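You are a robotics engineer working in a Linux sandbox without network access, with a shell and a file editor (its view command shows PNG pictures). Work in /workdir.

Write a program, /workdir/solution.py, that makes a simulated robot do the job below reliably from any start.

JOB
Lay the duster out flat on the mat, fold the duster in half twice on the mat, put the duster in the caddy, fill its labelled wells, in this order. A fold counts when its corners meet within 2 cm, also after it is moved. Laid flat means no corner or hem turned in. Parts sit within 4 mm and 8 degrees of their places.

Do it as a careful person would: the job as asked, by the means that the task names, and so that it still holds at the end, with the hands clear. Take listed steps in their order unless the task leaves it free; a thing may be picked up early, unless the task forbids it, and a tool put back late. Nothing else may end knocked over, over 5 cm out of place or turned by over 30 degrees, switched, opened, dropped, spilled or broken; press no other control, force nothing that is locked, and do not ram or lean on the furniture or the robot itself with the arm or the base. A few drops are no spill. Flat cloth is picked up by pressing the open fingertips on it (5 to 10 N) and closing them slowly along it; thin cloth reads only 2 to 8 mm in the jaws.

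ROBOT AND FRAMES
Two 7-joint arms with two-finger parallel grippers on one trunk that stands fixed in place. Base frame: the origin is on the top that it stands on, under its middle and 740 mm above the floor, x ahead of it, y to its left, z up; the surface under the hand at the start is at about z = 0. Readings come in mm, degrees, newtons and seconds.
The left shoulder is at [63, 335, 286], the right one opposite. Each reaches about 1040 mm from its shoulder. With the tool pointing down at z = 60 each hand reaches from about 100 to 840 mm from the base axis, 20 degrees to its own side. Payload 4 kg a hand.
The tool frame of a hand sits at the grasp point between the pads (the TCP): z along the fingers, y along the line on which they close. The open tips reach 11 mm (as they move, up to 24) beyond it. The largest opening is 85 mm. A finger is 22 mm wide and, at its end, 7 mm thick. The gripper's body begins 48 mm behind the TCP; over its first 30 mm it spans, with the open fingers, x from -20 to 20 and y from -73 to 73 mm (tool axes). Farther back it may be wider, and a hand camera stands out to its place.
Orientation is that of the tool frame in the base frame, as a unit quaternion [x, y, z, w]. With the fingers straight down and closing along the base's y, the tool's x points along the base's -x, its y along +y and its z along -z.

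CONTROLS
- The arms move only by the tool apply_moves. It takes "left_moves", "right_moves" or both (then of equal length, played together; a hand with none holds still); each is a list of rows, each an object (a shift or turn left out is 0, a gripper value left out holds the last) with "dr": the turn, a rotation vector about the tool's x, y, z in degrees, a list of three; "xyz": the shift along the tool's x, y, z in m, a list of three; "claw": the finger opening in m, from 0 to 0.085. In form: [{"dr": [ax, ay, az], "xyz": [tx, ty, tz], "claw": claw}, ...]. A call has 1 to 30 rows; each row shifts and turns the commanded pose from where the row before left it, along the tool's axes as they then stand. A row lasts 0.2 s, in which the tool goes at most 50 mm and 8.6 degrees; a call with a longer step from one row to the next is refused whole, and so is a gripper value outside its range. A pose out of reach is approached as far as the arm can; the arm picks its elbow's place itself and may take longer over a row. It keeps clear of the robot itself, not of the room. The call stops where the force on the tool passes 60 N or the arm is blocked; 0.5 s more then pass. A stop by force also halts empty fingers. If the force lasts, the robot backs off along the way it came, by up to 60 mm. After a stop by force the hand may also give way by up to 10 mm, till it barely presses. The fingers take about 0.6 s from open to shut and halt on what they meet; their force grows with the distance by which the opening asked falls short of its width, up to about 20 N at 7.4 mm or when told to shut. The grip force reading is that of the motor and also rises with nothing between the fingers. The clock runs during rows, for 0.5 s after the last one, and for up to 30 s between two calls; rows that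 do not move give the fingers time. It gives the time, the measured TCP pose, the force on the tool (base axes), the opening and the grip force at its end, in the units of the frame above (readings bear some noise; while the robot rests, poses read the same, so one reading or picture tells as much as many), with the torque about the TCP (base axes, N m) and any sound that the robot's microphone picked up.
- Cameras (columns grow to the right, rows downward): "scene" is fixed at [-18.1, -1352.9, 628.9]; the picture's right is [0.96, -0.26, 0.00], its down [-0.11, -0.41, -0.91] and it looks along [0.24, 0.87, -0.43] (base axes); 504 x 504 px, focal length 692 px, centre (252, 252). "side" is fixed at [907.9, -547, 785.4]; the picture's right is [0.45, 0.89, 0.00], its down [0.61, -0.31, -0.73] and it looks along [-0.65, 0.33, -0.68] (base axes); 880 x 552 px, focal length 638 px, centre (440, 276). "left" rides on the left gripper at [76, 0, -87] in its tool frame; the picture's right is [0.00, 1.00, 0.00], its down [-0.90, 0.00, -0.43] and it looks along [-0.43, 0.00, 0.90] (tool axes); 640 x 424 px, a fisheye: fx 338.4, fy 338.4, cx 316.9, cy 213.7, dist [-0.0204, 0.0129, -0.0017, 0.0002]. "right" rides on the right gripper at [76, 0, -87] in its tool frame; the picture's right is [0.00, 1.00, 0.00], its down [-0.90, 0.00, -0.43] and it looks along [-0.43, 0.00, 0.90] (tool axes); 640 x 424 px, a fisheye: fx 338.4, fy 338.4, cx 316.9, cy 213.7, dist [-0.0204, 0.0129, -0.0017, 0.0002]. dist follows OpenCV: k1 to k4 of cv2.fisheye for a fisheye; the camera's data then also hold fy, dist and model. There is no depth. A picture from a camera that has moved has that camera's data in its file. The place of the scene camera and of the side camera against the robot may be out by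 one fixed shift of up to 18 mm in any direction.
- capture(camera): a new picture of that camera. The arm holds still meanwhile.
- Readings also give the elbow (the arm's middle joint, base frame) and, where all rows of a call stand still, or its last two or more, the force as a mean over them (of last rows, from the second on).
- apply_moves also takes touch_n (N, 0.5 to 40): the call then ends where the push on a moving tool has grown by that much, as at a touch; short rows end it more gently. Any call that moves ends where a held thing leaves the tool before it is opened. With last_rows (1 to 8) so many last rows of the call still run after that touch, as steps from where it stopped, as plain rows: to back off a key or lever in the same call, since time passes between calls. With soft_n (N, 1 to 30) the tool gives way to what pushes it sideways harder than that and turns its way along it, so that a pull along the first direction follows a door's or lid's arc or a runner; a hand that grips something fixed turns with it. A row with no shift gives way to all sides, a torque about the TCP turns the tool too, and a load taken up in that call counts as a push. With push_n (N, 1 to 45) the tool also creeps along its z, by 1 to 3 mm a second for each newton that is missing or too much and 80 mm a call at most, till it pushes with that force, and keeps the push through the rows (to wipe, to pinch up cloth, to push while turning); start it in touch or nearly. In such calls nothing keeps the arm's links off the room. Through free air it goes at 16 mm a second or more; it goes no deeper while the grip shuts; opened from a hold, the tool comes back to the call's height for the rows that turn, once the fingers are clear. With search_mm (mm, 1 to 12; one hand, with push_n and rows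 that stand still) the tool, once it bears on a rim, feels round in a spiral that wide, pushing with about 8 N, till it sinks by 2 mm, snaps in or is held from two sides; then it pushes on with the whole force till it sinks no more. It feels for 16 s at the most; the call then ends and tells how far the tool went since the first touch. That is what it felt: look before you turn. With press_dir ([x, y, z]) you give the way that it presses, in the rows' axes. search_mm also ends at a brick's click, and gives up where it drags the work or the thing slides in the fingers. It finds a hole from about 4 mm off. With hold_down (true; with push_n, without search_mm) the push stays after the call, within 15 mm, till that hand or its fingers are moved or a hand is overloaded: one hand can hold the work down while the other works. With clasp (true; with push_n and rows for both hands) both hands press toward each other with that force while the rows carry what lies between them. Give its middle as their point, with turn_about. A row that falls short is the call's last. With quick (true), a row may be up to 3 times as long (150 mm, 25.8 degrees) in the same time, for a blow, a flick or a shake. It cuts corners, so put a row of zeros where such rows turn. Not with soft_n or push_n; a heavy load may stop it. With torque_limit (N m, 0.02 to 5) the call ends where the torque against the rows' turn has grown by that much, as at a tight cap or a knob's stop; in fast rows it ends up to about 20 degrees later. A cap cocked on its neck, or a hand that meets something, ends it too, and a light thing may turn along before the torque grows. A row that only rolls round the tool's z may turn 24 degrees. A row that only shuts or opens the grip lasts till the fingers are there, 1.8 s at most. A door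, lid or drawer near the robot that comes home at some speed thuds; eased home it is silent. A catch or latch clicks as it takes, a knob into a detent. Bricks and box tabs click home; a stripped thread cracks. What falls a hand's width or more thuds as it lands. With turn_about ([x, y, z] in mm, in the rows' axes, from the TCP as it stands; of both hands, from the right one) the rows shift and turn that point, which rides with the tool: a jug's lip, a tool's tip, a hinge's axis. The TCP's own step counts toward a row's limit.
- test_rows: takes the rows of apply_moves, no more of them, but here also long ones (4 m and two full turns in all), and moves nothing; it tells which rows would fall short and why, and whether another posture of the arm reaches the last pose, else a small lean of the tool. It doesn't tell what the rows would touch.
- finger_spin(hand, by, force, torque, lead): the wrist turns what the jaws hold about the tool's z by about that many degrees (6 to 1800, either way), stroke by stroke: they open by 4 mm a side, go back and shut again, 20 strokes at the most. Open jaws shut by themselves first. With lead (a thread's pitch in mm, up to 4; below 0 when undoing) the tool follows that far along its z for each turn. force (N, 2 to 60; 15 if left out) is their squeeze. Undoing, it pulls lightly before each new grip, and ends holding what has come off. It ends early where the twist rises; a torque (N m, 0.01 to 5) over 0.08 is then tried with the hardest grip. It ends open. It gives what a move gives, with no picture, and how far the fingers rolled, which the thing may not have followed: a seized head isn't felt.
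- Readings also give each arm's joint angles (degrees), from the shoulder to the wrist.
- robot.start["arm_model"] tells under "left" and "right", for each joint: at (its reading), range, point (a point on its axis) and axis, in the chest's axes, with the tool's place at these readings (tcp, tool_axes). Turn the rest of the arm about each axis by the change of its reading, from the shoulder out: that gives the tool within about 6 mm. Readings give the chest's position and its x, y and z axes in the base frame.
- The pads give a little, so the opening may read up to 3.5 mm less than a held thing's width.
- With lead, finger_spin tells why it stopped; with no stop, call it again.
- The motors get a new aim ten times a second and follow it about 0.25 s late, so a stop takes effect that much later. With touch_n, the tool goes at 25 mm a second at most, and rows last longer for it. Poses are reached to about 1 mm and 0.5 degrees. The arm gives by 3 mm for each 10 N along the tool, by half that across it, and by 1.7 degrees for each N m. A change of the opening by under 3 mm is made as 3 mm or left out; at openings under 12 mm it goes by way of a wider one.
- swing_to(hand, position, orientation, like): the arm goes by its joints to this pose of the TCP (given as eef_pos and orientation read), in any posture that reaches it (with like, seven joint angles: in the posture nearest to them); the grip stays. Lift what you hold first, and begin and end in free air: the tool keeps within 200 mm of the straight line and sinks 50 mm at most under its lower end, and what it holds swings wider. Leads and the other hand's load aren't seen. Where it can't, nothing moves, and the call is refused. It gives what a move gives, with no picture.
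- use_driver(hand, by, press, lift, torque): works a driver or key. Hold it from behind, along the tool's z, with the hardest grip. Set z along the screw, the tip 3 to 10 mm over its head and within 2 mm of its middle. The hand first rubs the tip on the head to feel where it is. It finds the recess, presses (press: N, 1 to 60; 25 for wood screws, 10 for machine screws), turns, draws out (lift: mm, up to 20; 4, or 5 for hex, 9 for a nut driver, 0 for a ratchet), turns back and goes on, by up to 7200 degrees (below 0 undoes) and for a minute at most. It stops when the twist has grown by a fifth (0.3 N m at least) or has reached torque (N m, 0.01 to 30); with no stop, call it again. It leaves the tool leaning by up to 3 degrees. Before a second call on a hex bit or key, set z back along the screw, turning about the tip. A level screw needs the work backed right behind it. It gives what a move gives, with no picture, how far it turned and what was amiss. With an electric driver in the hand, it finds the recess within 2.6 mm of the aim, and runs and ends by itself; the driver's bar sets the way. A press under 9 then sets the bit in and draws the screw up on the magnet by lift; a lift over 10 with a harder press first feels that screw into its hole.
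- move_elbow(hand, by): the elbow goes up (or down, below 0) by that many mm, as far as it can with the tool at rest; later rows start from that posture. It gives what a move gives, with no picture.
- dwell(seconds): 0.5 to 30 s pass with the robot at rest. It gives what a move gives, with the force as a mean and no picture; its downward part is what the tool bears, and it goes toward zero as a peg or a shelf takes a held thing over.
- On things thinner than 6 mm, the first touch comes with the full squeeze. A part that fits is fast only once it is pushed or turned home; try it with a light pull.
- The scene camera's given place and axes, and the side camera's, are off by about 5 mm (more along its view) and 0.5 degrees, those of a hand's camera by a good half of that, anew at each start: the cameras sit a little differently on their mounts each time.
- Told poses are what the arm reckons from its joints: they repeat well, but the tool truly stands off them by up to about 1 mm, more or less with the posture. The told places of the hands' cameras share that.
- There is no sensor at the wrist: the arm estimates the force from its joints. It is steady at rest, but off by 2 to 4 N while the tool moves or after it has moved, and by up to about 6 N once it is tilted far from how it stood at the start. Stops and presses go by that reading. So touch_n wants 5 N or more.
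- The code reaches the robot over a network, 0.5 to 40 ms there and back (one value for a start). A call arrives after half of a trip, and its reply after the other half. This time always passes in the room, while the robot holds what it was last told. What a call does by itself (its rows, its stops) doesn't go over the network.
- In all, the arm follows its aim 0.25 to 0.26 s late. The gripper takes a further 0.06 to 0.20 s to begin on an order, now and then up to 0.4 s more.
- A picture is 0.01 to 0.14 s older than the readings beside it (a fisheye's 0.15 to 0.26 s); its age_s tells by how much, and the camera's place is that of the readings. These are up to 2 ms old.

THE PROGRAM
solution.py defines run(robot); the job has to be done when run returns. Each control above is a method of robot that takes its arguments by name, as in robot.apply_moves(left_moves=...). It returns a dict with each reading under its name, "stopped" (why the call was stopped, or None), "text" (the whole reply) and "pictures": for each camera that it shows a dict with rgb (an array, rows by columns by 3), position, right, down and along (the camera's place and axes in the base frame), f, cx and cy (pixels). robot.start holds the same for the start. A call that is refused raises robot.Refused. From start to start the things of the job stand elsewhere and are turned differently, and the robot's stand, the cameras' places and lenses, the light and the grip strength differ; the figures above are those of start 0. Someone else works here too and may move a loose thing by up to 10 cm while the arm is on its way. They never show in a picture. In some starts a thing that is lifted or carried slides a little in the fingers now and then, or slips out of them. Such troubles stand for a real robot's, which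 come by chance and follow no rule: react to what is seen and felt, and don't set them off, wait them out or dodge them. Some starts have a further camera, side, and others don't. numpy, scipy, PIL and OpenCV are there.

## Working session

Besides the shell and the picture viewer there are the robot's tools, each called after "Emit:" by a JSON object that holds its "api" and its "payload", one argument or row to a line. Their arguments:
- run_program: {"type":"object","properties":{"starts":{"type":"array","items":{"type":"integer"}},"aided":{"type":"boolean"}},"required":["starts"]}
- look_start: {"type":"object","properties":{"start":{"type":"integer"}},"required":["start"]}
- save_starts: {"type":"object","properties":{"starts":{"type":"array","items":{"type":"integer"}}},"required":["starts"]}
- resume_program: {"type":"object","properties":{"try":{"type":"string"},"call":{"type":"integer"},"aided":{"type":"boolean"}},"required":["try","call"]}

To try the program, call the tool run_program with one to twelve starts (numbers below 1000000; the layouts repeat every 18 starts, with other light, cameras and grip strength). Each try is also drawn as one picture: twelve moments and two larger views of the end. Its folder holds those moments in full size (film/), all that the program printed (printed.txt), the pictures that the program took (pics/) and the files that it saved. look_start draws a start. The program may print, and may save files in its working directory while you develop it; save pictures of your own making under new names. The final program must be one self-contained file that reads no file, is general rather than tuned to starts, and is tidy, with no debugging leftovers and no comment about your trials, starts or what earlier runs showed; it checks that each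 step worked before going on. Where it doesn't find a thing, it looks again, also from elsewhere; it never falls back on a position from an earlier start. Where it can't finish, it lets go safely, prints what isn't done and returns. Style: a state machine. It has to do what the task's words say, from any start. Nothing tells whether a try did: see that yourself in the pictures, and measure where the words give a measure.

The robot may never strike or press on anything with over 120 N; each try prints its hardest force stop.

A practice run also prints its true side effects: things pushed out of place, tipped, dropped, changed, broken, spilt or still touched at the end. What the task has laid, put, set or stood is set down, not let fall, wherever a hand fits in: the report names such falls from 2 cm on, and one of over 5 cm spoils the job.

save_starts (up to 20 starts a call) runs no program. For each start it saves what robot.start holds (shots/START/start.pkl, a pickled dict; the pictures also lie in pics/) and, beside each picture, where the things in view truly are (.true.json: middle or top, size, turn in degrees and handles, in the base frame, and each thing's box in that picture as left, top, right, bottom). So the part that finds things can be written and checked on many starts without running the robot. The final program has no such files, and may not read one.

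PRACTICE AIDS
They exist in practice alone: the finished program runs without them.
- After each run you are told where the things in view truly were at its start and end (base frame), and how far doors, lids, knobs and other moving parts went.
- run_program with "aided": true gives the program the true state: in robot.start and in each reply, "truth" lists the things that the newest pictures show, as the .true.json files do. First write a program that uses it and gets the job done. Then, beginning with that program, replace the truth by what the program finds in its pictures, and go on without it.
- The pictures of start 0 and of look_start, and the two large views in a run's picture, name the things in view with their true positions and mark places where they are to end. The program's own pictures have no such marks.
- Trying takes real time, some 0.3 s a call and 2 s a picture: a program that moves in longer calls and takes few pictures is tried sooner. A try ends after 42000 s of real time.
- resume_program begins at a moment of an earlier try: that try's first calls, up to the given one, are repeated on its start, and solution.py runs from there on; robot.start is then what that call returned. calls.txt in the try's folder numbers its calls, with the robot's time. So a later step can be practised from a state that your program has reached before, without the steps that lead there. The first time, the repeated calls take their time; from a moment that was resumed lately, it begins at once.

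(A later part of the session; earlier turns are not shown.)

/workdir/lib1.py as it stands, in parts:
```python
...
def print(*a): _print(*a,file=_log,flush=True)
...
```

Emit:
{"api": "run_program", "payload": {
  "starts": [119,120,121,122,123,124,125,126,127,128,129,130]
}}

```text
start 119: the program ran to its end; ended at 383 s after 231 calls; force stops 0; side effects: none; picture: runs/180_start119/film.png
truly, at the start (base frame, mm): duster middle [464.0, -454.0, 17.0], its own corners [[320.0, -486.0, 12.0], [483.0, -606.0, 5.0], [583.0, -480.0, 5.0], [428.0, -313.0, 5.0]], 35% lying open; mat top [110.0, -103.0, 2.0], turned 45.0 degrees; caddy top [461.0, -454.0, 4.0], turned 52.0 degrees; caddy middle [485.0, -423.0, 13.0], turned -38.0 degrees; tool oil dropper middle [174.0, -433.0, 54.0], turned -163.0 degrees; polish tin middle [370.0, -238.0, 23.0], turned 126.0 degrees; grease stick middle [277.0, -375.0, 40.0], turned 76.0 degrees; round brush middle [311.0, -289.0, 53.0], turned -53.0 degrees; deep twenty-four socket middle [584.0, -682.0, 33.0], turned -57.0 degrees; spark plug socket middle [641.0, -624.0, 32.0], turned -66.0 degrees; short thirty-two socket middle [524.0, -744.0, 19.0], turned 151.0 degrees; drive adaptor middle [705.0, -565.0, 20.0], turned -58.0 degrees; tall socket extension middle [638.0, -740.0, 63.0], turned -75.0 degrees; deep twenty-seven socket middle [698.0, -679.0, 33.0], turned -60.0 degrees; deep eighteen socket middle [576.0, -797.0, 33.0], turned 165.0 degrees; short twenty-four socket middle [756.0, -619.0, 19.0], turned 175.0 degrees
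truly, at the end (base frame, mm): duster middle [468.0, -445.0, 9.0], its own corners [[460.0, -318.0, 5.0], [462.0, -323.0, 9.0], [458.0, -330.0, 11.0], [455.0, -326.0, 5.0]], 27% lying open; mat top [110.0, -103.0, 2.0], turned 45.0 degrees; caddy top [464.0, -450.0, 4.0], turned 52.0 degrees; caddy middle [488.0, -419.0, 13.0], turned -38.0 degrees; tool oil dropper middle [495.0, -272.0, 58.0], turned 141.0 degrees; polish tin middle [545.0, -311.0, 27.0], turned 162.0 degrees; grease stick middle [593.0, -349.0, 44.0], turned 52.0 degrees; round brush middle [633.0, -381.0, 57.0], turned -75.0 degrees; spark plug socket middle [641.0, -624.0, 32.0], turned -66.0 degrees; deep twenty-four socket middle [584.0, -682.0, 33.0], turned -57.0 degrees; drive adaptor middle [705.0, -565.0, 20.0], turned -58.0 degrees; short thirty-two socket middle [524.0, -744.0, 19.0], turned 151.0 degrees; tall socket extension middle [638.0, -740.0, 63.0], turned -75.0 degrees; deep twenty-seven socket middle [698.0, -679.0, 33.0], turned -60.0 degrees; short twenty-four socket middle [756.0, -619.0, 19.0], turned 175.0 degrees; deep eighteen socket middle [576.0, -797.0, 33.0], turned 165.0 degrees
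The job is done.

start 120: the program ran to its end; ended at 379 s after 213 calls; force stops 0; side effects: none; picture: runs/180_start120/film.png
truly, at the start (base frame, mm): duster middle [470.0, -455.0, 17.0], its own corners [[325.0, -478.0, 12.0], [479.0, -608.0, 5.0], [587.0, -488.0, 5.0], [443.0, -312.0, 5.0]], 35% lying open; mat top [110.0, -103.0, 2.0], turned 45.0 degrees; caddy top [468.0, -454.0, 4.0], turned 49.0 degrees; caddy middle [493.0, -425.0, 13.0], turned -41.0 degrees; tool oil dropper middle [431.0, -216.0, 54.0], turned -153.0 degrees; polish tin middle [358.0, -268.0, 23.0], turned -32.0 degrees; grease stick middle [248.0, -443.0, 40.0], turned -13.0 degrees; round brush middle [284.0, -373.0, 53.0], turned -13.0 degrees; deep twenty-four socket middle [584.0, -682.0, 33.0], turned -57.0 degrees; spark plug socket middle [641.0, -624.0, 32.0], turned -66.0 degrees; short thirty-two socket middle [524.0, -744.0, 19.0], turned 151.0 degrees
truly, at the end (base frame, mm): duster middle [477.0, -456.0, 9.0], its own corners [[479.0, -332.0, 7.0], [480.0, -329.0, 8.0], [476.0, -336.0, 12.0], [479.0, -344.0, 5.0]], 27% lying open; mat top [110.0, -103.0, 2.0], turned 45.0 degrees; caddy top [468.0, -454.0, 4.0], turned 49.0 degrees; caddy middle [494.0, -425.0, 13.0], turned -41.0 degrees; tool oil dropper middle [508.0, -278.0, 58.0], turned -166.0 degrees; polish tin middle [557.0, -320.0, 27.0], turned -98.0 degrees; grease stick middle [603.0, -360.0, 44.0], turned -29.0 degrees; round brush middle [640.0, -395.0, 57.0], turned -26.0 degrees; spark plug socket middle [641.0, -624.0, 32.0], turned -66.0 degrees; deep twenty-four socket middle [584.0, -682.0, 33.0], turned -57.0 degrees; drive adaptor middle [705.0, -565.0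, 20.0], turned -58.0 degrees; short thirty-two socket middle [524.0, -744.0, 19.0], turned 151.0 degrees; tall socket extension middle [638.0, -740.0, 63.0], turned -75.0 degrees; deep twenty-seven socket middle [698.0, -679.0, 33.0], turned -60.0 degrees; short twenty-four socket middle [756.0, -619.0, 19.0], turned 175.0 degrees; deep eighteen socket middle [576.0, -797.0, 33.0], turned 165.0 degrees
The job is done.

start 121: the program ran to its end; ended at 373 s after 207 calls; force stops 0; side effects: none; picture: runs/180_start121/film.png
truly, at the start (base frame, mm): duster middle [440.0, -480.0, 17.0], its own corners [[293.0, -486.0, 12.0], [431.0, -633.0, 5.0], [552.0, -527.0, 5.0], [430.0, -335.0, 5.0]], 35% lying open; mat top [110.0, -103.0, 2.0], turned 45.0 degrees; caddy top [438.0, -479.0, 4.0], turned 42.0 degrees; caddy middle [467.0, -453.0, 13.0], turned -48.0 degrees; tool oil dropper middle [213.0, -437.0, 54.0], turned 8.0 degrees; polish tin middle [357.0, -204.0, 24.0], turned -16.0 degrees; grease stick middle [252.0, -367.0, 40.0], turned -11.0 degrees; round brush middle [354.0, -317.0, 53.0], turned -47.0 degrees; deep twenty-four socket middle [584.0, -682.0, 33.0], turned -57.0 degrees; spark plug socket middle [641.0, -624.0, 32.0], turned -66.0 degrees; short thirty-two socket middle [524.0, -744.0, 19.0], turned 151.0 degrees; drive adaptor middle [705.0, -565.0, 20.0], turned -58.0 degrees; tall socket extension middle [638.0, -740.0, 63.0], turned -75.0 degrees; deep twenty-seven socket middle [698.0, -679.0, 33.0], turned -60.0 degrees; deep eighteen socket middle [576.0, -797.0, 33.0], turned 165.0 degrees; short twenty-four socket middle [756.0, -619.0, 19.0], turned 175.0 degrees
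truly, at the end (base frame, mm): duster middle [445.0, -475.0, 9.0], its own corners [[460.0, -348.0, 6.0], [463.0, -352.0, 8.0], [459.0, -359.0, 10.0], [454.0, -358.0, 5.0]], 26% lying open; mat top [110.0, -103.0, 2.0], turned 45.0 degrees; caddy top [441.0, -476.0, 4.0], turned 41.0 degrees; caddy middle [470.0, -450.0, 13.0], turned -49.0 degrees; tool oil dropper middle [504.0, -306.0, 58.0], turned 1.0 degrees; polish tin middle [546.0, -354.0, 27.0], turned -38.0 degrees; grease stick middle [586.0, -401.0, 44.0], turned 77.0 degrees; round brush middle [619.0, -437.0, 57.0], turned -72.0 degrees; spark plug socket middle [641.0, -624.0, 32.0], turned -66.0 degrees; deep twenty-four socket middle [584.0, -682.0, 33.0], turned -57.0 degrees; drive adaptor middle [705.0, -565.0, 20.0], turned -58.0 degrees; short thirty-two socket middle [524.0, -744.0, 19.0], turned 151.0 degrees; tall socket extension middle [638.0, -740.0, 63.0], turned -75.0 degrees; deep twenty-seven socket middle [698.0, -679.0, 33.0], turned -60.0 degrees; deep eighteen socket middle [576.0, -797.0, 33.0], turned 165.0 degrees; short twenty-four socket middle [756.0, -619.0, 19.0], turned 175.0 degrees
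The job is done.

start 122: the program ran to its end; ended at 503 s after 270 calls; force stops 0; side effects: none; picture: runs/180_start122/film.png
truly, at the start (base frame, mm): duster middle [435.0, -515.0, 17.0], its own corners [[290.0, -540.0, 12.0], [447.0, -667.0, 5.0], [553.0, -545.0, 5.0], [405.0, -372.0, 5.0]], 35% lying open; mat top [110.0, -103.0, 2.0], turned 45.0 degrees; caddy top [432.0, -514.0, 4.0], turned 50.0 degrees; caddy middle [458.0, -484.0, 13.0], turned -40.0 degrees; tool oil dropper middle [188.0, -400.0, 54.0], turned 135.0 degrees; polish tin middle [336.0, -277.0, 23.0], turned -133.0 degrees; grease stick middle [244.0, -361.0, 40.0], turned 47.0 degrees; round brush middle [297.0, -335.0, 53.0], turned -26.0 degrees; deep twenty-four socket middle [585.0, -682.0, 33.0], turned -57.0 degrees; short thirty-two socket middle [524.0, -744.0, 19.0], turned 151.0 degrees; tall socket extension middle [639.0, -740.0, 63.0], turned -75.0 degrees; spark plug socket middle [641.0, -623.0, 32.0], turned -66.0 degrees; deep eighteen socket middle [576.0, -797.0, 33.0], turned 165.0 degrees; deep twenty-seven socket middle [699.0, -679.0, 33.0], turned -60.0 degrees; drive adaptor middle [705.0, -565.0, 20.0], turned -58.0 degrees
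truly, at the end (base frame, mm): duster middle [439.0, -508.0, 8.0], its own corners [[439.0, -376.0, 7.0], [440.0, -385.0, 9.0], [434.0, -397.0, 11.0], [436.0, -389.0, 5.0]], 27% lying open; mat top [110.0, -103.0, 2.0], turned 45.0 degrees; caddy top [433.0, -514.0, 4.0], turned 50.0 degrees; caddy middle [458.0, -485.0, 13.0], turned -40.0 degrees; tool oil dropper middle [470.0, -338.0, 58.0], turned -2.0 degrees; polish tin middle [519.0, -379.0, 27.0], turned -143.0 degrees; grease stick middle [565.0, -418.0, 44.0], turned -28.0 degrees; round brush middle [604.0, -451.0, 57.0], turned -43.0 degrees; deep twenty-four socket middle [585.0, -682.0, 33.0], turned -57.0 degrees; spark plug socket middle [641.0, -623.0, 32.0], turned -66.0 degrees; short thirty-two socket middle [524.0, -744.0, 19.0], turned 151.0 degrees; tall socket extension middle [639.0, -740.0, 63.0], turned -75.0 degrees; drive adaptor middle [705.0, -565.0, 20.0], turned -58.0 degrees; deep twenty-seven socket middle [699.0, -679.0, 33.0], turned -60.0 degrees; deep eighteen socket middle [576.0, -797.0, 33.0], turned 165.0 degrees; short twenty-four socket middle [756.0, -619.0, 19.0], turned 175.0 degrees
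park: a move was stopped: stopped in row 6 (right hand): the held thing left the tool; the commanded pose is now the measured one
fold_once: the duster does not rise evenly
The job is done.

start 123: the program ran to its end; ended at 380 s after 212 calls; force stops 0; side effects: none; picture: runs/180_start123/film.png
truly, at the start (base frame, mm): duster middle [387.0, -528.0, 17.0], its own corners [[241.0, -531.0, 12.0], [377.0, -680.0, 5.0], [499.0, -575.0, 5.0], [379.0, -382.0, 5.0]], 34% lying open; mat top [110.0, -103.0, 2.0], turned 45.0 degrees; caddy top [385.0, -526.0, 4.0], turned 41.0 degrees; caddy middle [414.0, -501.0, 13.0], turned -49.0 degrees; tool oil dropper middle [220.0, -458.0, 54.0], turned -64.0 degrees; polish tin middle [426.0, -239.0, 23.0], turned 106.0 degrees; grease stick middle [262.0, -380.0, 40.0], turned -72.0 degrees; round brush middle [301.0, -332.0, 53.0], turned -40.0 degrees; spark plug socket middle [641.0, -624.0, 32.0], turned -66.0 degrees; deep twenty-four socket middle [584.0, -682.0, 33.0], turned -57.0 degrees; drive adaptor middle [705.0, -565.0, 20.0], turned -58.0 degrees; short thirty-two socket middle [524.0, -744.0, 19.0], turned 151.0 degrees; tall socket extension middle [638.0, -740.0, 63.0], turned -75.0 degrees; deep twenty-seven socket middle [698.0, -679.0, 33.0], turned -60.0 degrees; deep eighteen socket middle [576.0, -797.0, 33.0], turned 165.0 degrees; short twenty-four socket middle [756.0, -619.0, 19.0], turned 175.0 degrees
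truly, at the end (base frame, mm): duster middle [390.0, -524.0, 10.0], its own corners [[401.0, -397.0, 6.0], [404.0, -406.0, 8.0], [405.0, -409.0, 10.0], [397.0, -405.0, 5.0]], 26% lying open; mat top [110.0, -103.0, 2.0], turned 45.0 degrees; caddy top [385.0, -526.0, 4.0], turned 41.0 degrees; caddy middle [415.0, -500.0, 13.0], turned -49.0 degrees; tool oil dropper middle [449.0, -356.0, 58.0], turned -87.0 degrees; polish tin middle [489.0, -403.0, 27.0], turned 86.0 degrees; grease stick middle [529.0, -449.0, 44.0], turned -103.0 degrees; round brush middle [565.0, -488.0, 57.0], turned -81.0 degrees; deep twenty-four socket middle [584.0, -682.0, 33.0], turned -57.0 degrees; short thirty-two socket middle [524.0, -744.0, 19.0], turned 151.0 degrees; spark plug socket middle [641.0, -624.0, 32.0], turned -66.0 degrees; tall socket extension middle [638.0, -740.0, 63.0], turned -75.0 degrees; deep eighteen socket middle [576.0, -797.0, 33.0], turned 165.0 degrees; drive adaptor middle [705.0, -565.0, 20.0], turned -58.0 degrees; deep twenty-seven socket middle [698.0, -679.0, 33.0], turned -60.0 degrees; short twenty-four socket middle [756.0, -619.0, 19.0], turned 175.0 degrees
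The job is done.

start 124: the program ran to its end; ended at 420 s after 245 calls; force stops 0; side effects: none; picture: runs/180_start124/film.png
truly, at the start (base frame, mm): duster middle [471.0, -451.0, 17.0], its own corners [[329.0, -489.0, 12.0], [496.0, -602.0, 5.0], [591.0, -472.0, 5.0], [430.0, -311.0, 5.0]], 35% lying open; mat top [110.0, -103.0, 2.0], turned 45.0 degrees; caddy top [469.0, -450.0, 4.0], turned 55.0 degrees; caddy middle [491.0, -419.0, 13.0], turned -35.0 degrees; tool oil dropper middle [200.0, -504.0, 54.0], turned -159.0 degrees; polish tin middle [381.0, -211.0, 23.0], turned 88.0 degrees; grease stick middle [316.0, -273.0, 40.0], turned 41.0 degrees; round brush middle [230.0, -375.0, 53.0], turned -62.0 degrees; deep twenty-four socket middle [585.0, -682.0, 33.0], turned -57.0 degrees; spark plug socket middle [641.0, -623.0, 32.0], turned -66.0 degrees; short thirty-two socket middle [524.0, -744.0, 19.0], turned 151.0 degrees; drive adaptor middle [705.0, -565.0, 20.0], turned -58.0 degrees; tall socket extension middle [639.0, -740.0, 63.0], turned -75.0 degrees; deep twenty-seven socket middle [699.0, -679.0, 33.0], turned -60.0 degrees; deep eighteen socket middle [576.0, -797.0, 33.0], turned 165.0 degrees
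truly, at the end (base frame, mm): duster middle [478.0, -447.0, 9.0], its own corners [[467.0, -318.0, 7.0], [465.0, -323.0, 10.0], [456.0, -335.0, 14.0], [469.0, -328.0, 5.0]], 27% lying open; mat top [110.0, -103.0, 2.0], turned 45.0 degrees; caddy top [469.0, -450.0, 4.0], turned 54.0 degrees; caddy middle [492.0, -418.0, 13.0], turned -36.0 degrees; tool oil dropper middle [492.0, -270.0, 58.0], turned 174.0 degrees; polish tin middle [543.0, -308.0, 27.0], turned 71.0 degrees; grease stick middle [593.0, -344.0, 44.0], turned 27.0 degrees; round brush middle [634.0, -372.0, 57.0], turned -127.0 degrees; spark plug socket middle [641.0, -623.0, 32.0], turned -66.0 degrees; deep twenty-four socket middle [585.0, -682.0, 33.0], turned -57.0 degrees; drive adaptor middle [705.0, -565.0, 20.0], turned -58.0 degrees; short thirty-two socket middle [524.0, -744.0, 19.0], turned 151.0 degrees; tall socket extension middle [639.0, -740.0, 63.0], turned -75.0 degrees; deep twenty-seven socket middle [699.0, -679.0, 33.0], turned -60.0 degrees; short twenty-four socket middle [756.0, -619.0, 19.0], turned 175.0 degrees; deep eighteen socket middle [576.0, -797.0, 33.0], turned 165.0 degrees
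The job is done.

start 125: the program ran to its end; ended at 389 s after 215 calls; force stops 0; side effects: none; picture: runs/180_start125/film.png
truly, at the start (base frame, mm): duster middle [392.0, -500.0, 17.0], its own corners [[250.0, -464.0, 12.0], [342.0, -644.0, 5.0], [488.0, -576.0, 5.0], [424.0, -358.0, 5.0]], 35% lying open; mat top [110.0, -103.0, 2.0], turned 45.0 degrees; caddy top [391.0, -498.0, 4.0], turned 26.0 degrees; caddy middle [426.0, -481.0, 13.0], turned -64.0 degrees; tool oil dropper middle [174.0, -446.0, 54.0], turned -126.0 degrees; polish tin middle [429.0, -174.0, 23.0], turned 28.0 degrees; grease stick middle [225.0, -372.0, 40.0], turned 145.0 degrees; round brush middle [353.0, -272.0, 53.0], turned -18.0 degrees; deep twenty-four socket middle [584.0, -682.0, 33.0], turned -57.0 degrees; spark plug socket middle [641.0, -624.0, 32.0], turned -66.0 degrees; short thirty-two socket middle [524.0, -744.0, 19.0], turned 151.0 degrees; drive adaptor middle [705.0, -565.0, 20.0], turned -58.0 degrees; tall socket extension middle [638.0, -740.0, 63.0], turned -75.0 degrees; deep twenty-seven socket middle [698.0, -679.0, 33.0], turned -60.0 degrees; deep eighteen socket middle [576.0, -797.0, 33.0], turned 165.0 degrees
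truly, at the end (base frame, mm): duster middle [393.0, -489.0, 9.0], its own corners [[430.0, -368.0, 7.0], [426.0, -371.0, 8.0], [419.0, -373.0, 12.0], [424.0, -378.0, 5.0]], 27% lying open; mat top [110.0, -103.0, 2.0], turned 45.0 degrees; caddy top [391.0, -498.0, 4.0], turned 26.0 degrees; caddy middle [426.0, -481.0, 13.0], turned -64.0 degrees; tool oil dropper middle [497.0, -352.0, 58.0], turned 50.0 degrees; polish tin middle [524.0, -407.0, 27.0], turned 9.0 degrees; grease stick middle [551.0, -463.0, 44.0], turned 73.0 degrees; round brush middle [574.0, -510.0, 57.0], turned -44.0 degrees; deep twenty-four socket middle [584.0, -682.0, 33.0], turned -57.0 degrees; spark plug socket middle [641.0, -624.0, 32.0], turned -66.0 degrees; short thirty-two socket middle [524.0, -744.0, 19.0], turned 151.0 degrees; tall socket extension middle [638.0, -740.0, 63.0], turned -75.0 degrees; drive adaptor middle [705.0, -565.0, 20.0], turned -58.0 degrees; deep eighteen socket middle [576.0, -797.0, 33.0], turned 165.0 degrees; deep twenty-seven socket middle [698.0, -679.0, 33.0], turned -60.0 degrees; short twenty-four socket middle [756.0, -619.0, 19.0], turned 175.0 degrees
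park: a move was stopped: stopped in row 17 (right hand): the held thing left the tool; the commanded pose is now the measured one
The job is done.

start 126: the program ran to its end; ended at 395 s after 226 calls; force stops 0; side effects: none; picture: runs/180_start126/film.png
truly, at the start (base frame, mm): duster middle [408.0, -481.0, 17.0], its own corners [[262.0, -501.0, 12.0], [414.0, -634.0, 5.0], [525.0, -516.0, 5.0], [384.0, -338.0, 5.0]], 34% lying open; mat top [110.0, -103.0, 2.0], turned 45.0 degrees; caddy top [405.0, -480.0, 4.0], turned 48.0 degrees; caddy middle [432.0, -451.0, 13.0], turned -42.0 degrees; tool oil dropper middle [211.0, -404.0, 54.0], turned 60.0 degrees; polish tin middle [324.0, -250.0, 24.0], turned -98.0 degrees; grease stick middle [433.0, -179.0, 40.0], turned -55.0 degrees; round brush middle [310.0, -349.0, 53.0], turned -49.0 degrees; deep twenty-four socket middle [584.0, -682.0, 33.0], turned -57.0 degrees; spark plug socket middle [641.0, -624.0, 32.0], turned -66.0 degrees; short thirty-two socket middle [524.0, -744.0, 19.0], turned 151.0 degrees; tall socket extension middle [638.0, -740.0, 63.0], turned -75.0 degrees; deep eighteen socket middle [576.0, -797.0, 33.0], turned 165.0 degrees; deep twenty-seven socket middle [698.0, -679.0, 33.0], turned -60.0 degrees; drive adaptor middle [705.0, -565.0, 20.0], turned -58.0 degrees; short twenty-four socket middle [756.0, -619.0, 19.0], turned 175.0 degrees
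truly, at the end (base frame, mm): duster middle [409.0, -475.0, 9.0], its own corners [[412.0, -347.0, 7.0], [409.0, -352.0, 8.0], [407.0, -358.0, 11.0], [407.0, -356.0, 5.0]], 26% lying open; mat top [110.0, -103.0, 2.0], turned 45.0 degrees; caddy top [405.0, -480.0, 4.0], turned 47.0 degrees; caddy middle [431.0, -452.0, 13.0], turned -43.0 degrees; tool oil dropper middle [449.0, -305.0, 58.0], turned 179.0 degrees; polish tin middle [495.0, -347.0, 27.0], turned -71.0 degrees; grease stick middle [541.0, -389.0, 44.0], turned -83.0 degrees; round brush middle [578.0, -424.0, 57.0], turned -77.0 degrees; deep twenty-four socket middle [584.0, -682.0, 33.0], turned -57.0 degrees; spark plug socket middle [641.0, -624.0, 32.0], turned -66.0 degrees; short thirty-two socket middle [524.0, -744.0, 19.0], turned 151.0 degrees; drive adaptor middle [705.0, -565.0, 20.0], turned -58.0 degrees; tall socket extension middle [638.0, -740.0, 63.0], turned -75.0 degrees; deep twenty-seven socket middle [698.0, -679.0, 33.0], turned -60.0 degrees; deep eighteen socket middle [576.0, -797.0, 33.0], turned 165.0 degrees; short twenty-four socket middle [756.0, -619.0, 19.0], turned 175.0 degrees
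fill: a move was stopped: stopped in row 5 (right hand): the held thing left the tool; the commanded pose is now the measured one
The job is done.

start 127: the program ran to its end; ended at 361 s after 208 calls; force stops 0; side effects: none; picture: runs/180_start127/film.png
truly, at the start (base frame, mm): duster middle [382.0, -490.0, 17.0], its own corners [[236.0, -497.0, 12.0], [374.0, -643.0, 5.0], [495.0, -536.0, 5.0], [372.0, -345.0, 5.0]], 35% lying open; mat top [110.0, -103.0, 2.0], turned 45.0 degrees; caddy top [380.0, -489.0, 4.0], turned 42.0 degrees; caddy middle [409.0, -463.0, 13.0], turned -48.0 degrees; tool oil dropper middle [330.0, -268.0, 54.0], turned 175.0 degrees; polish tin middle [479.0, -222.0, 23.0], turned -167.0 degrees; grease stick middle [225.0, -404.0, 40.0], turned 19.0 degrees; round brush middle [272.0, -333.0, 53.0], turned -34.0 degrees; deep twenty-four socket middle [584.0, -682.0, 33.0], turned -57.0 degrees; spark plug socket middle [641.0, -624.0, 32.0], turned -66.0 degrees; short thirty-two socket middle [524.0, -744.0, 19.0], turned 151.0 degrees; tall socket extension middle [638.0, -740.0, 63.0], turned -75.0 degrees; drive adaptor middle [705.0, -565.0, 20.0], turned -58.0 degrees; deep twenty-seven socket middle [698.0, -679.0, 33.0], turned -60.0 degrees; deep eighteen socket middle [576.0, -797.0, 33.0], turned 165.0 degrees; short twenty-four socket middle [756.0, -619.0, 19.0], turned 175.0 degrees
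truly, at the end (base frame, mm): duster middle [387.0, -484.0, 9.0], its own corners [[394.0, -356.0, 7.0], [395.0, -359.0, 8.0], [390.0, -365.0, 11.0], [390.0, -369.0, 5.0]], 26% lying open; mat top [110.0, -103.0, 2.0], turned 45.0 degrees; caddy top [380.0, -490.0, 4.0], turned 42.0 degrees; caddy middle [409.0, -463.0, 13.0], turned -48.0 degrees; tool oil dropper middle [441.0, -319.0, 58.0], turned 150.0 degrees; polish tin middle [484.0, -367.0, 27.0], turned 176.0 degrees; grease stick middle [524.0, -411.0, 44.0], turned 132.0 degrees; round brush middle [559.0, -450.0, 57.0], turned -67.0 degrees; deep twenty-four socket middle [584.0, -682.0, 33.0], turned -57.0 degrees; spark plug socket middle [641.0, -624.0, 32.0], turned -66.0 degrees; short thirty-two socket middle [524.0, -744.0, 19.0], turned 151.0 degrees; tall socket extension middle [638.0, -740.0, 63.0], turned -75.0 degrees; drive adaptor middle [705.0, -565.0, 20.0], turned -58.0 degrees; deep eighteen socket middle [576.0, -797.0, 33.0], turned 165.0 degrees; deep twenty-seven socket middle [698.0, -679.0, 33.0], turned -60.0 degrees; short twenty-four socket middle [756.0, -619.0, 19.0], turned 175.0 degrees
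The job is done.

start 128: the program ran to its end; ended at 661 s after 345 calls; force stops 0; side effects: none; picture: runs/180_start128/film.png
truly, at the start (base frame, mm): duster middle [370.0, -532.0, 17.0], its own corners [[224.0, -544.0, 12.0], [368.0, -685.0, 5.0], [484.0, -574.0, 5.0], [354.0, -388.0, 5.0]], 35% lying open; mat top [110.0, -103.0, 2.0], turned 45.0 degrees; caddy top [368.0, -531.0, 4.0], turned 44.0 degrees; caddy middle [395.0, -504.0, 13.0], turned -46.0 degrees; tool oil dropper middle [241.0, -413.0, 54.0], turned 10.0 degrees; polish tin middle [388.0, -253.0, 23.0], turned 132.0 degrees; grease stick middle [215.0, -357.0, 40.0], turned 127.0 degrees; round brush middle [288.0, -325.0, 53.0], turned -67.0 degrees; deep twenty-four socket middle [584.0, -682.0, 33.0], turned -57.0 degrees; spark plug socket middle [641.0, -624.0, 32.0], turned -66.0 degrees; short thirty-two socket middle [524.0, -744.0, 19.0], turned 151.0 degrees; drive adaptor middle [705.0, -565.0, 20.0], turned -58.0 degrees; tall socket extension middle [638.0, -740.0, 63.0], turned -75.0 degrees
truly, at the end (base frame, mm): duster middle [373.0, -533.0, 9.0], its own corners [[389.0, -410.0, 5.0], [384.0, -410.0, 12.0], [379.0, -418.0, 11.0], [369.0, -422.0, 17.0]], 26% lying open; mat top [110.0, -103.0, 2.0], turned 45.0 degrees; caddy top [368.0, -532.0, 4.0], turned 44.0 degrees; caddy middle [396.0, -505.0, 13.0], turned -46.0 degrees; tool oil dropper middle [421.0, -360.0, 58.0], turned -3.0 degrees; polish tin middle [466.0, -405.0, 27.0], turned 130.0 degrees; grease stick middle [509.0, -450.0, 44.0], turned -162.0 degrees; round brush middle [544.0, -486.0, 57.0], turned -126.0 degrees; deep twenty-four socket middle [584.0,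 -682.0, 33.0], turned -57.0 degrees; short thirty-two socket middle [524.0, -744.0, 19.0], turned 151.0 degrees; spark plug socket middle [641.0, -624.0, 32.0], turned -66.0 degrees; tall socket extension middle [638.0, -740.0, 63.0], turned -75.0 degrees; deep eighteen socket middle [576.0, -797.0, 33.0], turned 165.0 degrees; drive adaptor middle [705.0, -565.0, 20.0], turned -58.0 degrees; deep twenty-seven socket middle [698.0, -679.0, 33.0], turned -60.0 degrees; short twenty-four socket middle [756.0, -619.0, 19.0], turned 175.0 degrees
park: the oil is not in the hand
fold_once: the duster does not rise evenly
fill: the polish is not in the hand
The job is done.

start 129: the program ran to its end; ended at 386 s after 211 calls; force stops 0; side effects: none; picture: runs/180_start129/film.png
truly, at the start (base frame, mm): duster middle [456.0, -515.0, 17.0], its own corners [[326.0, -582.0, 12.0], [513.0, -657.0, 5.0], [578.0, -510.0, 5.0], [387.0, -388.0, 5.0]], 35% lying open; mat top [110.0, -103.0, 2.0], turned 45.0 degrees; caddy top [454.0, -515.0, 4.0], turned 67.0 degrees; caddy middle [469.0, -479.0, 13.0], turned -23.0 degrees; tool oil dropper middle [194.0, -448.0, 54.0], turned -1.0 degrees; polish tin middle [360.0, -206.0, 24.0], turned 28.0 degrees; grease stick middle [229.0, -393.0, 40.0], turned -55.0 degrees; round brush middle [353.0, -293.0, 53.0], turned -21.0 degrees; spark plug socket middle [641.0, -624.0, 32.0], turned -66.0 degrees; deep twenty-four socket middle [584.0, -682.0, 33.0], turned -57.0 degrees; drive adaptor middle [705.0, -565.0, 20.0], turned -58.0 degrees
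truly, at the end (base frame, mm): duster middle [454.0, -507.0, 8.0], its own corners [[412.0, -385.0, 7.0], [417.0, -390.0, 8.0], [414.0, -399.0, 11.0], [414.0, -394.0, 5.0]], 26% lying open; mat top [110.0, -103.0, 2.0], turned 45.0 degrees; caddy top [455.0, -514.0, 4.0], turned 67.0 degrees; caddy middle [470.0, -478.0, 13.0], turned -23.0 degrees; tool oil dropper middle [437.0, -334.0, 58.0], turned -57.0 degrees; polish tin middle [496.0, -359.0, 27.0], turned 35.0 degrees; grease stick middle [551.0, -382.0, 44.0], turned 14.0 degrees; round brush middle [599.0, -401.0, 57.0], turned -38.0 degrees; spark plug socket middle [641.0, -624.0, 32.0], turned -66.0 degrees; deep twenty-four socket middle [584.0, -682.0, 33.0], turned -57.0 degrees; drive adaptor middle [705.0, -565.0, 20.0], turned -58.0 degrees; short thirty-two socket middle [524.0, -744.0, 19.0], turned 151.0 degrees; tall socket extension middle [638.0, -740.0, 63.0], turned -75.0 degrees; deep twenty-seven socket middle [698.0, -679.0, 33.0], turned -60.0 degrees; deep eighteen socket middle [576.0, -797.0, 33.0], turned 165.0 degrees; short twenty-four socket middle [756.0, -619.0, 19.0], turned 175.0 degrees
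The job is done.

start 130: the program ran to its end; ended at 433 s after 240 calls; force stops 0; side effects: none; picture: runs/180_start130/film.png
truly, at the start (base frame, mm): duster middle [392.0, -526.0, 17.0], its own corners [[246.0, -512.0, 12.0], [364.0, -676.0, 5.0], [498.0, -587.0, 5.0], [402.0, -381.0, 5.0]], 34% lying open; mat top [110.0, -103.0, 2.0], turned 45.0 degrees; caddy top [390.0, -525.0, 4.0], turned 34.0 degrees; caddy middle [423.0, -503.0, 13.0], turned -56.0 degrees; tool oil dropper middle [174.0, -436.0, 54.0], turned -32.0 degrees; polish tin middle [396.0, -255.0, 23.0], turned 71.0 degrees; grease stick middle [266.0, -404.0, 40.0], turned 110.0 degrees; round brush middle [287.0, -322.0, 53.0], turned -50.0 degrees; spark plug socket middle [641.0, -624.0, 32.0], turned -66.0 degrees; deep twenty-four socket middle [584.0, -682.0, 33.0], turned -57.0 degrees; short thirty-two socket middle [524.0, -744.0, 19.0], turned 151.0 degrees; drive adaptor middle [705.0, -565.0, 20.0], turned -58.0 degrees; tall socket extension middle [638.0, -740.0, 63.0], turned -75.0 degrees; deep twenty-seven socket middle [698.0, -679.0, 33.0], turned -60.0 degrees
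truly, at the end (base frame, mm): duster middle [394.0, -521.0, 9.0], its own corners [[419.0, -393.0, 6.0], [424.0, -401.0, 8.0], [413.0, -410.0, 11.0], [415.0, -404.0, 5.0]], 27% lying open; mat top [110.0, -103.0, 2.0], turned 45.0 degrees; caddy top [390.0, -526.0, 4.0], turned 34.0 degrees; caddy middle [422.0, -504.0, 13.0], turned -56.0 degrees; tool oil dropper middle [472.0, -366.0, 58.0], turned -77.0 degrees; polish tin middle [509.0, -418.0, 27.0], turned 45.0 degrees; grease stick middle [542.0, -469.0, 44.0], turned 102.0 degrees; round brush middle [570.0, -510.0, 57.0], turned -81.0 degrees; deep twenty-four socket middle [584.0, -682.0, 33.0], turned -57.0 degrees; short thirty-two socket middle [524.0, -744.0, 19.0], turned 151.0 degrees; spark plug socket middle [641.0, -624.0, 32.0], turned -66.0 degrees; tall socket extension middle [638.0, -740.0, 63.0], turned -75.0 degrees; deep eighteen socket middle [576.0, -797.0, 33.0], turned 165.0 degrees; drive adaptor middle [705.0, -565.0, 20.0], turned -58.0 degrees; deep twenty-seven socket middle [698.0, -679.0, 33.0], turned -60.0 degrees; short twenty-four socket middle [756.0, -619.0, 19.0], turned 175.0 degrees
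fold_once: the duster does not rise evenly
The job is done.
```

```bash
cd /workdir && cp solution.py keep/solution_180.py && ls runs/180_start119 && cat > sp.py <<'E'
import sys,re,numpy as np,itertools
D={119:[[460.0, -318.0, 5.0], [462.0, -323.0, 9.0], [458.0, -330.0, 11.0], [455.0, -326.0, 5.0]],
120:[[479.0, -332.0, 7.0], [480.0, -329.0, 8.0], [476.0, -336.0, 12.0], [479.0, -344.0, 5.0]],
121:[[460.0, -348.0, 6.0], [463.0, -352.0, 8.0], [459.0, -359.0, 10.0], [454.0, -358.0, 5.0]],
122:[[439.0, -376.0, 7.0], [440.0, -385.0, 9.0], [434.0, -397.0, 11.0], [436.0, -389.0, 5.0]],
123:[[401.0, -397.0, 6.0], [404.0, -406.0, 8.0], [405.0, -409.0, 10.0], [397.0, -405.0, 5.0]],
124:[[467.0, -318.0, 7.0], [465.0, -323.0, 10.0], [456.0, -335.0, 14.0], [469.0, -328.0, 5.0]],
125:[[430.0, -368.0, 7.0], [426.0, -371.0, 8.0], [419.0, -373.0, 12.0], [424.0, -378.0, 5.0]],
126:[[412.0, -347.0, 7.0], [409.0, -352.0, 8.0], [407.0, -358.0, 11.0], [407.0, -356.0, 5.0]],
127:[[394.0, -356.0, 7.0], [395.0, -359.0, 8.0], [390.0, -365.0, 11.0], [390.0, -369.0, 5.0]],
128:[[389.0, -410.0, 5.0], [384.0, -410.0, 12.0], [379.0, -418.0, 11.0], [369.0, -422.0, 17.0]],
129:[[412.0, -385.0, 7.0], [417.0, -390.0, 8.0], [414.0, -399.0, 11.0], [414.0, -394.0, 5.0]],
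130:[[419.0, -393.0, 6.0], [424.0, -401.0, 8.0], [413.0, -410.0, 11.0], [415.0, -404.0, 5.0]]}
H={119:52,120:49,121:41,122:50,123:41,124:54,125:26,126:47,127:42,128:44,129:67,130:34}
for k,c in D.items():
    c=np.array(c); a=np.radians(-H[k]); R=np.array([[np.cos(a),-np.sin(a),0],[np.sin(a),np.cos(a),0],[0,0,1]])
    print(k,{'ABCD'[i]+'ABCD'[j]:round(float(np.linalg.norm(c[i]-c[j]))) for i,j in itertools.combinations(range(4),2)}, np.round((c[1:]-c[0])@R.T)[:,:2].astype(int).tolist())
E
python sp.py; cat src/p4_cloth.py
```

```text
calls.txt
film
film.png
pics
printed.txt
solution.py
119 {'AB': 7, 'AC': 14, 'AD': 9, 'BC': 8, 'BD': 9, 'CD': 8} [[-3, -5], [-11, -6], [-9, -1]]
120 {'AB': 3, 'AC': 7, 'AD': 12, 'BC': 9, 'BD': 15, 'CD': 11} [[3, 1], [-5, 0], [-9, -8]]
121 {'AB': 5, 'AC': 12, 'AD': 12, 'BC': 8, 'BD': 11, 'CD': 7} [[0, -5], [-8, -8], [-11, -4]]
122 {'AB': 9, 'AC': 22, 'AD': 13, 'BC': 14, 'BD': 7, 'CD': 10} [[-6, -7], [-19, -10], [-12, -6]]
123 {'AB': 10, 'AC': 13, 'AD': 9, 'BC': 4, 'BD': 8, 'CD': 10} [[-4, -9], [-5, -12], [-8, -3]]
124 {'AB': 6, 'AC': 21, 'AD': 10, 'BC': 16, 'BD': 8, 'CD': 17} [[-5, -1], [-20, -1], [-7, -7]]
125 {'AB': 5, 'AC': 13, 'AD': 12, 'BC': 8, 'BD': 8, 'CD': 10} [[-5, -1], [-12, 0], [-10, -6]]
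126 {'AB': 6, 'AC': 13, 'AD': 10, 'BC': 7, 'BD': 5, 'CD': 6} [[-6, -1], [-11, -4], [-10, -2]]
127 {'AB': 3, 'AC': 11, 'AD': 14, 'BC': 8, 'BD': 12, 'CD': 7} [[-1, -3], [-9, -4], [-12, -7]]
128 {'AB': 9, 'AC': 14, 'AD': 26, 'BC': 9, 'BD': 20, 'CD': 12} [[-4, 3], [-13, 1], [-23, 5]]
129 {'AB': 7, 'AC': 15, 'AD': 9, 'BC': 10, 'BD': 6, 'CD': 8} [[-3, -7], [-12, -7], [-8, -5]]
130 {'AB': 10, 'AC': 19, 'AD': 12, 'BC': 15, 'BD': 10, 'CD': 9} [[0, -9], [-14, -11], [-9, -7]]
# ---------------------------------------------------------------- the duster

OUTWARD = np.array([[-1.0, -1, 0], [1, -1, 0], [1, 1, 0], [-1, 1, 0]])      # toward each corner
HALF = CLOTH, CLOTH / 2 - 6, 18                   # the folded duster's length and width, and their tolerance
ROUGH_HALF = CLOTH - 10, CLOTH / 2 - 10, 40
QUARTER = CLOTH / 2 - 2, CLOTH / 2 - 2, 19


class Shape:
    """The duster's outline from above, with its corners at (-u, -v), (+u, -v), (+u, +v) and (-u, +v)."""

    def __init__(self, area, outline):
        self.area, self.outline = area, outline
        turn = wrap(cv2.minAreaRect(outline[:, :2].astype(np.float32))[2], 90)
        diagonals = Rotation.from_euler("z", turn, degrees=True).apply(unit(OUTWARD))
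        corners, bluntness = [], []
        for diagonal in diagonals:
            depth = (outline @ diagonal).max() - outline @ diagonal
            corners.append(outline[depth < 1.5].mean(0) + diagonal * 2)
            bluntness.append(np.ptp(outline[depth < 6] @ np.cross(UP, diagonal)))
        self.corners, self.bluntness = np.array(corners), np.array(bluntness)
        self.middle = self.corners.mean(0)
        self.sides = np.linalg.norm(np.roll(self.corners, -1, 0) - self.corners, axis=1)

    def measures(self, length, width, tolerance):
        """Whether it is a whole rectangle of this size along u and v."""
        return (np.abs(self.sides - [length, width] * 2).max() < tolerance
                and self.area > 0.9 * (length - tolerance / 2) * (width - tolerance / 2))

    def lies_open(self):
        """Whether it lies on the mat in one layer, but for its corners or a ridge."""
        return self.measures(CLOTH, CLOTH, 120) and span(self.middle, (90, 60)) < 110

    def end_at(self, level):
        """The point of the outline that lies farthest toward +u, within a finger's width of a value of v."""
        return np.array([self.outline[np.abs(self.outline[:, 1] - level) < 11, 0].max(), level, 0.0])

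    def hems_differ(self):
        """Whether the strip is too long or too large for two layers that match."""
        hems = self.outline[self.outline[:, 1] < self.middle[1] - 25]
        return np.ptp(hems @ unit(self.corners[2] - self.corners[3])) > CLOTH + 17 or self.area > 0.508 * CLOTH ** 2

    def neighbours(self):
        """Places just inside the two points that look most like the ends of one hem; the right one first."""
        if self.measures(*ROUGH_HALF):
            return [self.corners[i] - OUTWARD[i] * [26, 32, 0] for i in (1, 0)]
        steps = np.linalg.norm(np.roll(self.outline, -1, 0) - self.outline, axis=1)
        marks = np.arange(0, steps.sum(), 3.0)
        points = self.outline[np.searchsorted(np.cumsum(steps), marks)]
        back, ahead = (unit(np.roll(points, shift, 0) - points) for shift in (11, -11))
        angles = np.degrees(np.arccos(np.clip((back * ahead).sum(1), -1, 1)))
        places = points + unit(back + ahead) * 33
        contour = self.outline[:, :2].astype(np.float32)
        tips = [i for i in np.flatnonzero(angles == ndimage.minimum_filter1d(angles, 21, mode="wrap"))
                if angles[i] < 150 and cv2.pointPolygonTest(contour, places[i, :2].tolist(), True) > 8]

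        def cost(pair):
            one, other = pair
            hem = abs(wrap(marks[one] - marks[other], steps.sum()))
            return (np.abs(angles[list(pair)] - 88).sum() + 0.3 * abs(hem - CLOTH)
                    + 0.1 * abs(span(points[one], points[other]) - CLOTH) + 0.04 * (points[one] + points[other])[0])

        pairs = [pair for pair in itertools.combinations(tips, 2) if 150 < span(*places[list(pair)]) < CLOTH - 25]
        return sorted(places[list(min(pairs, key=cost))], key=lambda place: place @ along(115)) if pairs else None


def cloth_mask(plan):
    mask = tidy(is_cloth(plan.rgb), 3)
    return cv2.morphologyEx(mask.astype(np.uint8), cv2.MORPH_CLOSE, np.ones((5, 5), np.uint8)) > 0


def find_cloth(view, middle, reach, z):
    """The shape of the duster, lying at about height z, or None."""
    plan = Plan(view, middle, reach, z)
    patches = plan.outlines(cloth_mask(plan))
    return Shape(*patches[0]) if patches and patches[0][0] > 6000 else None


def cloth_tip(view, middle, reach, z, heading):
    """The point of the duster near a place that lies farthest toward a heading, or None."""
    plan = Plan(view, middle, reach, z, 0.7)
    patches = [points for area, points in plan.outlines(cloth_mask(plan)) if area > 200]
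    if not patches:
        return None
    points = np.vstack(patches)
    tip = points[np.argmax(points @ along(heading))]
    return tip if np.abs(tip - middle)[:2].max() < reach - 3 else None


def across(lean_u, lean_v):
    """Jaws closing along u and the camera toward +v, then leant toward +u and +v."""
    return tip_over(90, lean_v) * down(90, lean_u, 0)


HANGING = down(-10, 28, 175), down(25, 5, 90)      # the left and the right hand, holding the duster up

# The folded duster's way into the tray: its closed corner's place in the tray's frame, and the turn.
INTO_TRAY = (-130, 175, 55, -65), (-66, 118, 65, -85), (-12, 54, 65, -95), (40, -10, 55, -95), (71, -58, 22, -95)

# The second fold turns the strip's end over like a page.  Each entry gives the fingertips' distance along
# the strip from the fold, their height, and how the hand leans toward +u and +v.
PAGE = {
    "left": [(140, 42, 0, 8), (110, 72, -8, 10), (66, 104, -8, 14), (6, 120, -5, 14),
             (-58, 98, -6, 10), (-113, 55, -6, 8), (-145.5, 17, -6, 6)],
    "right": [(142, 42, 50, 0), (110, 70, 42, 0), (60, 105, 18, -5), (0, 120, -15, -5),
              (-68, 98, -38, -3), (-123, 55, -43, 0), (-162.5, 15, -43, 0)],
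}
FROM_HEMS = {"left": 153.5, "right": 36.5}


def page_poses(corner, heading, first, last):
    """Both hands' poses on a part of the way over, given the hems' corner that lies still and the strip's heading."""
    return {hand: [by_tips(at(corner + along(heading) * (CLOTH / 2 + ahead) + along(heading + 90) * FROM_HEMS[hand], z),
                           across(*leans)) for ahead, z, *leans in PAGE[hand][first:last]] for hand in HANDS}


def side_by_side(middle, heading, distance, left, right):
    """Poses for the two hands' fingertips on a level line, the right one toward the heading."""
    half = along(heading) * distance / 2
    return by_tips(middle - half, left), by_tips(middle + half, right)


def both(pairs):
    """Pairs of poses as the arguments of a move."""
    return dict(zip(HANDS, map(list, zip(*pairs))))
```

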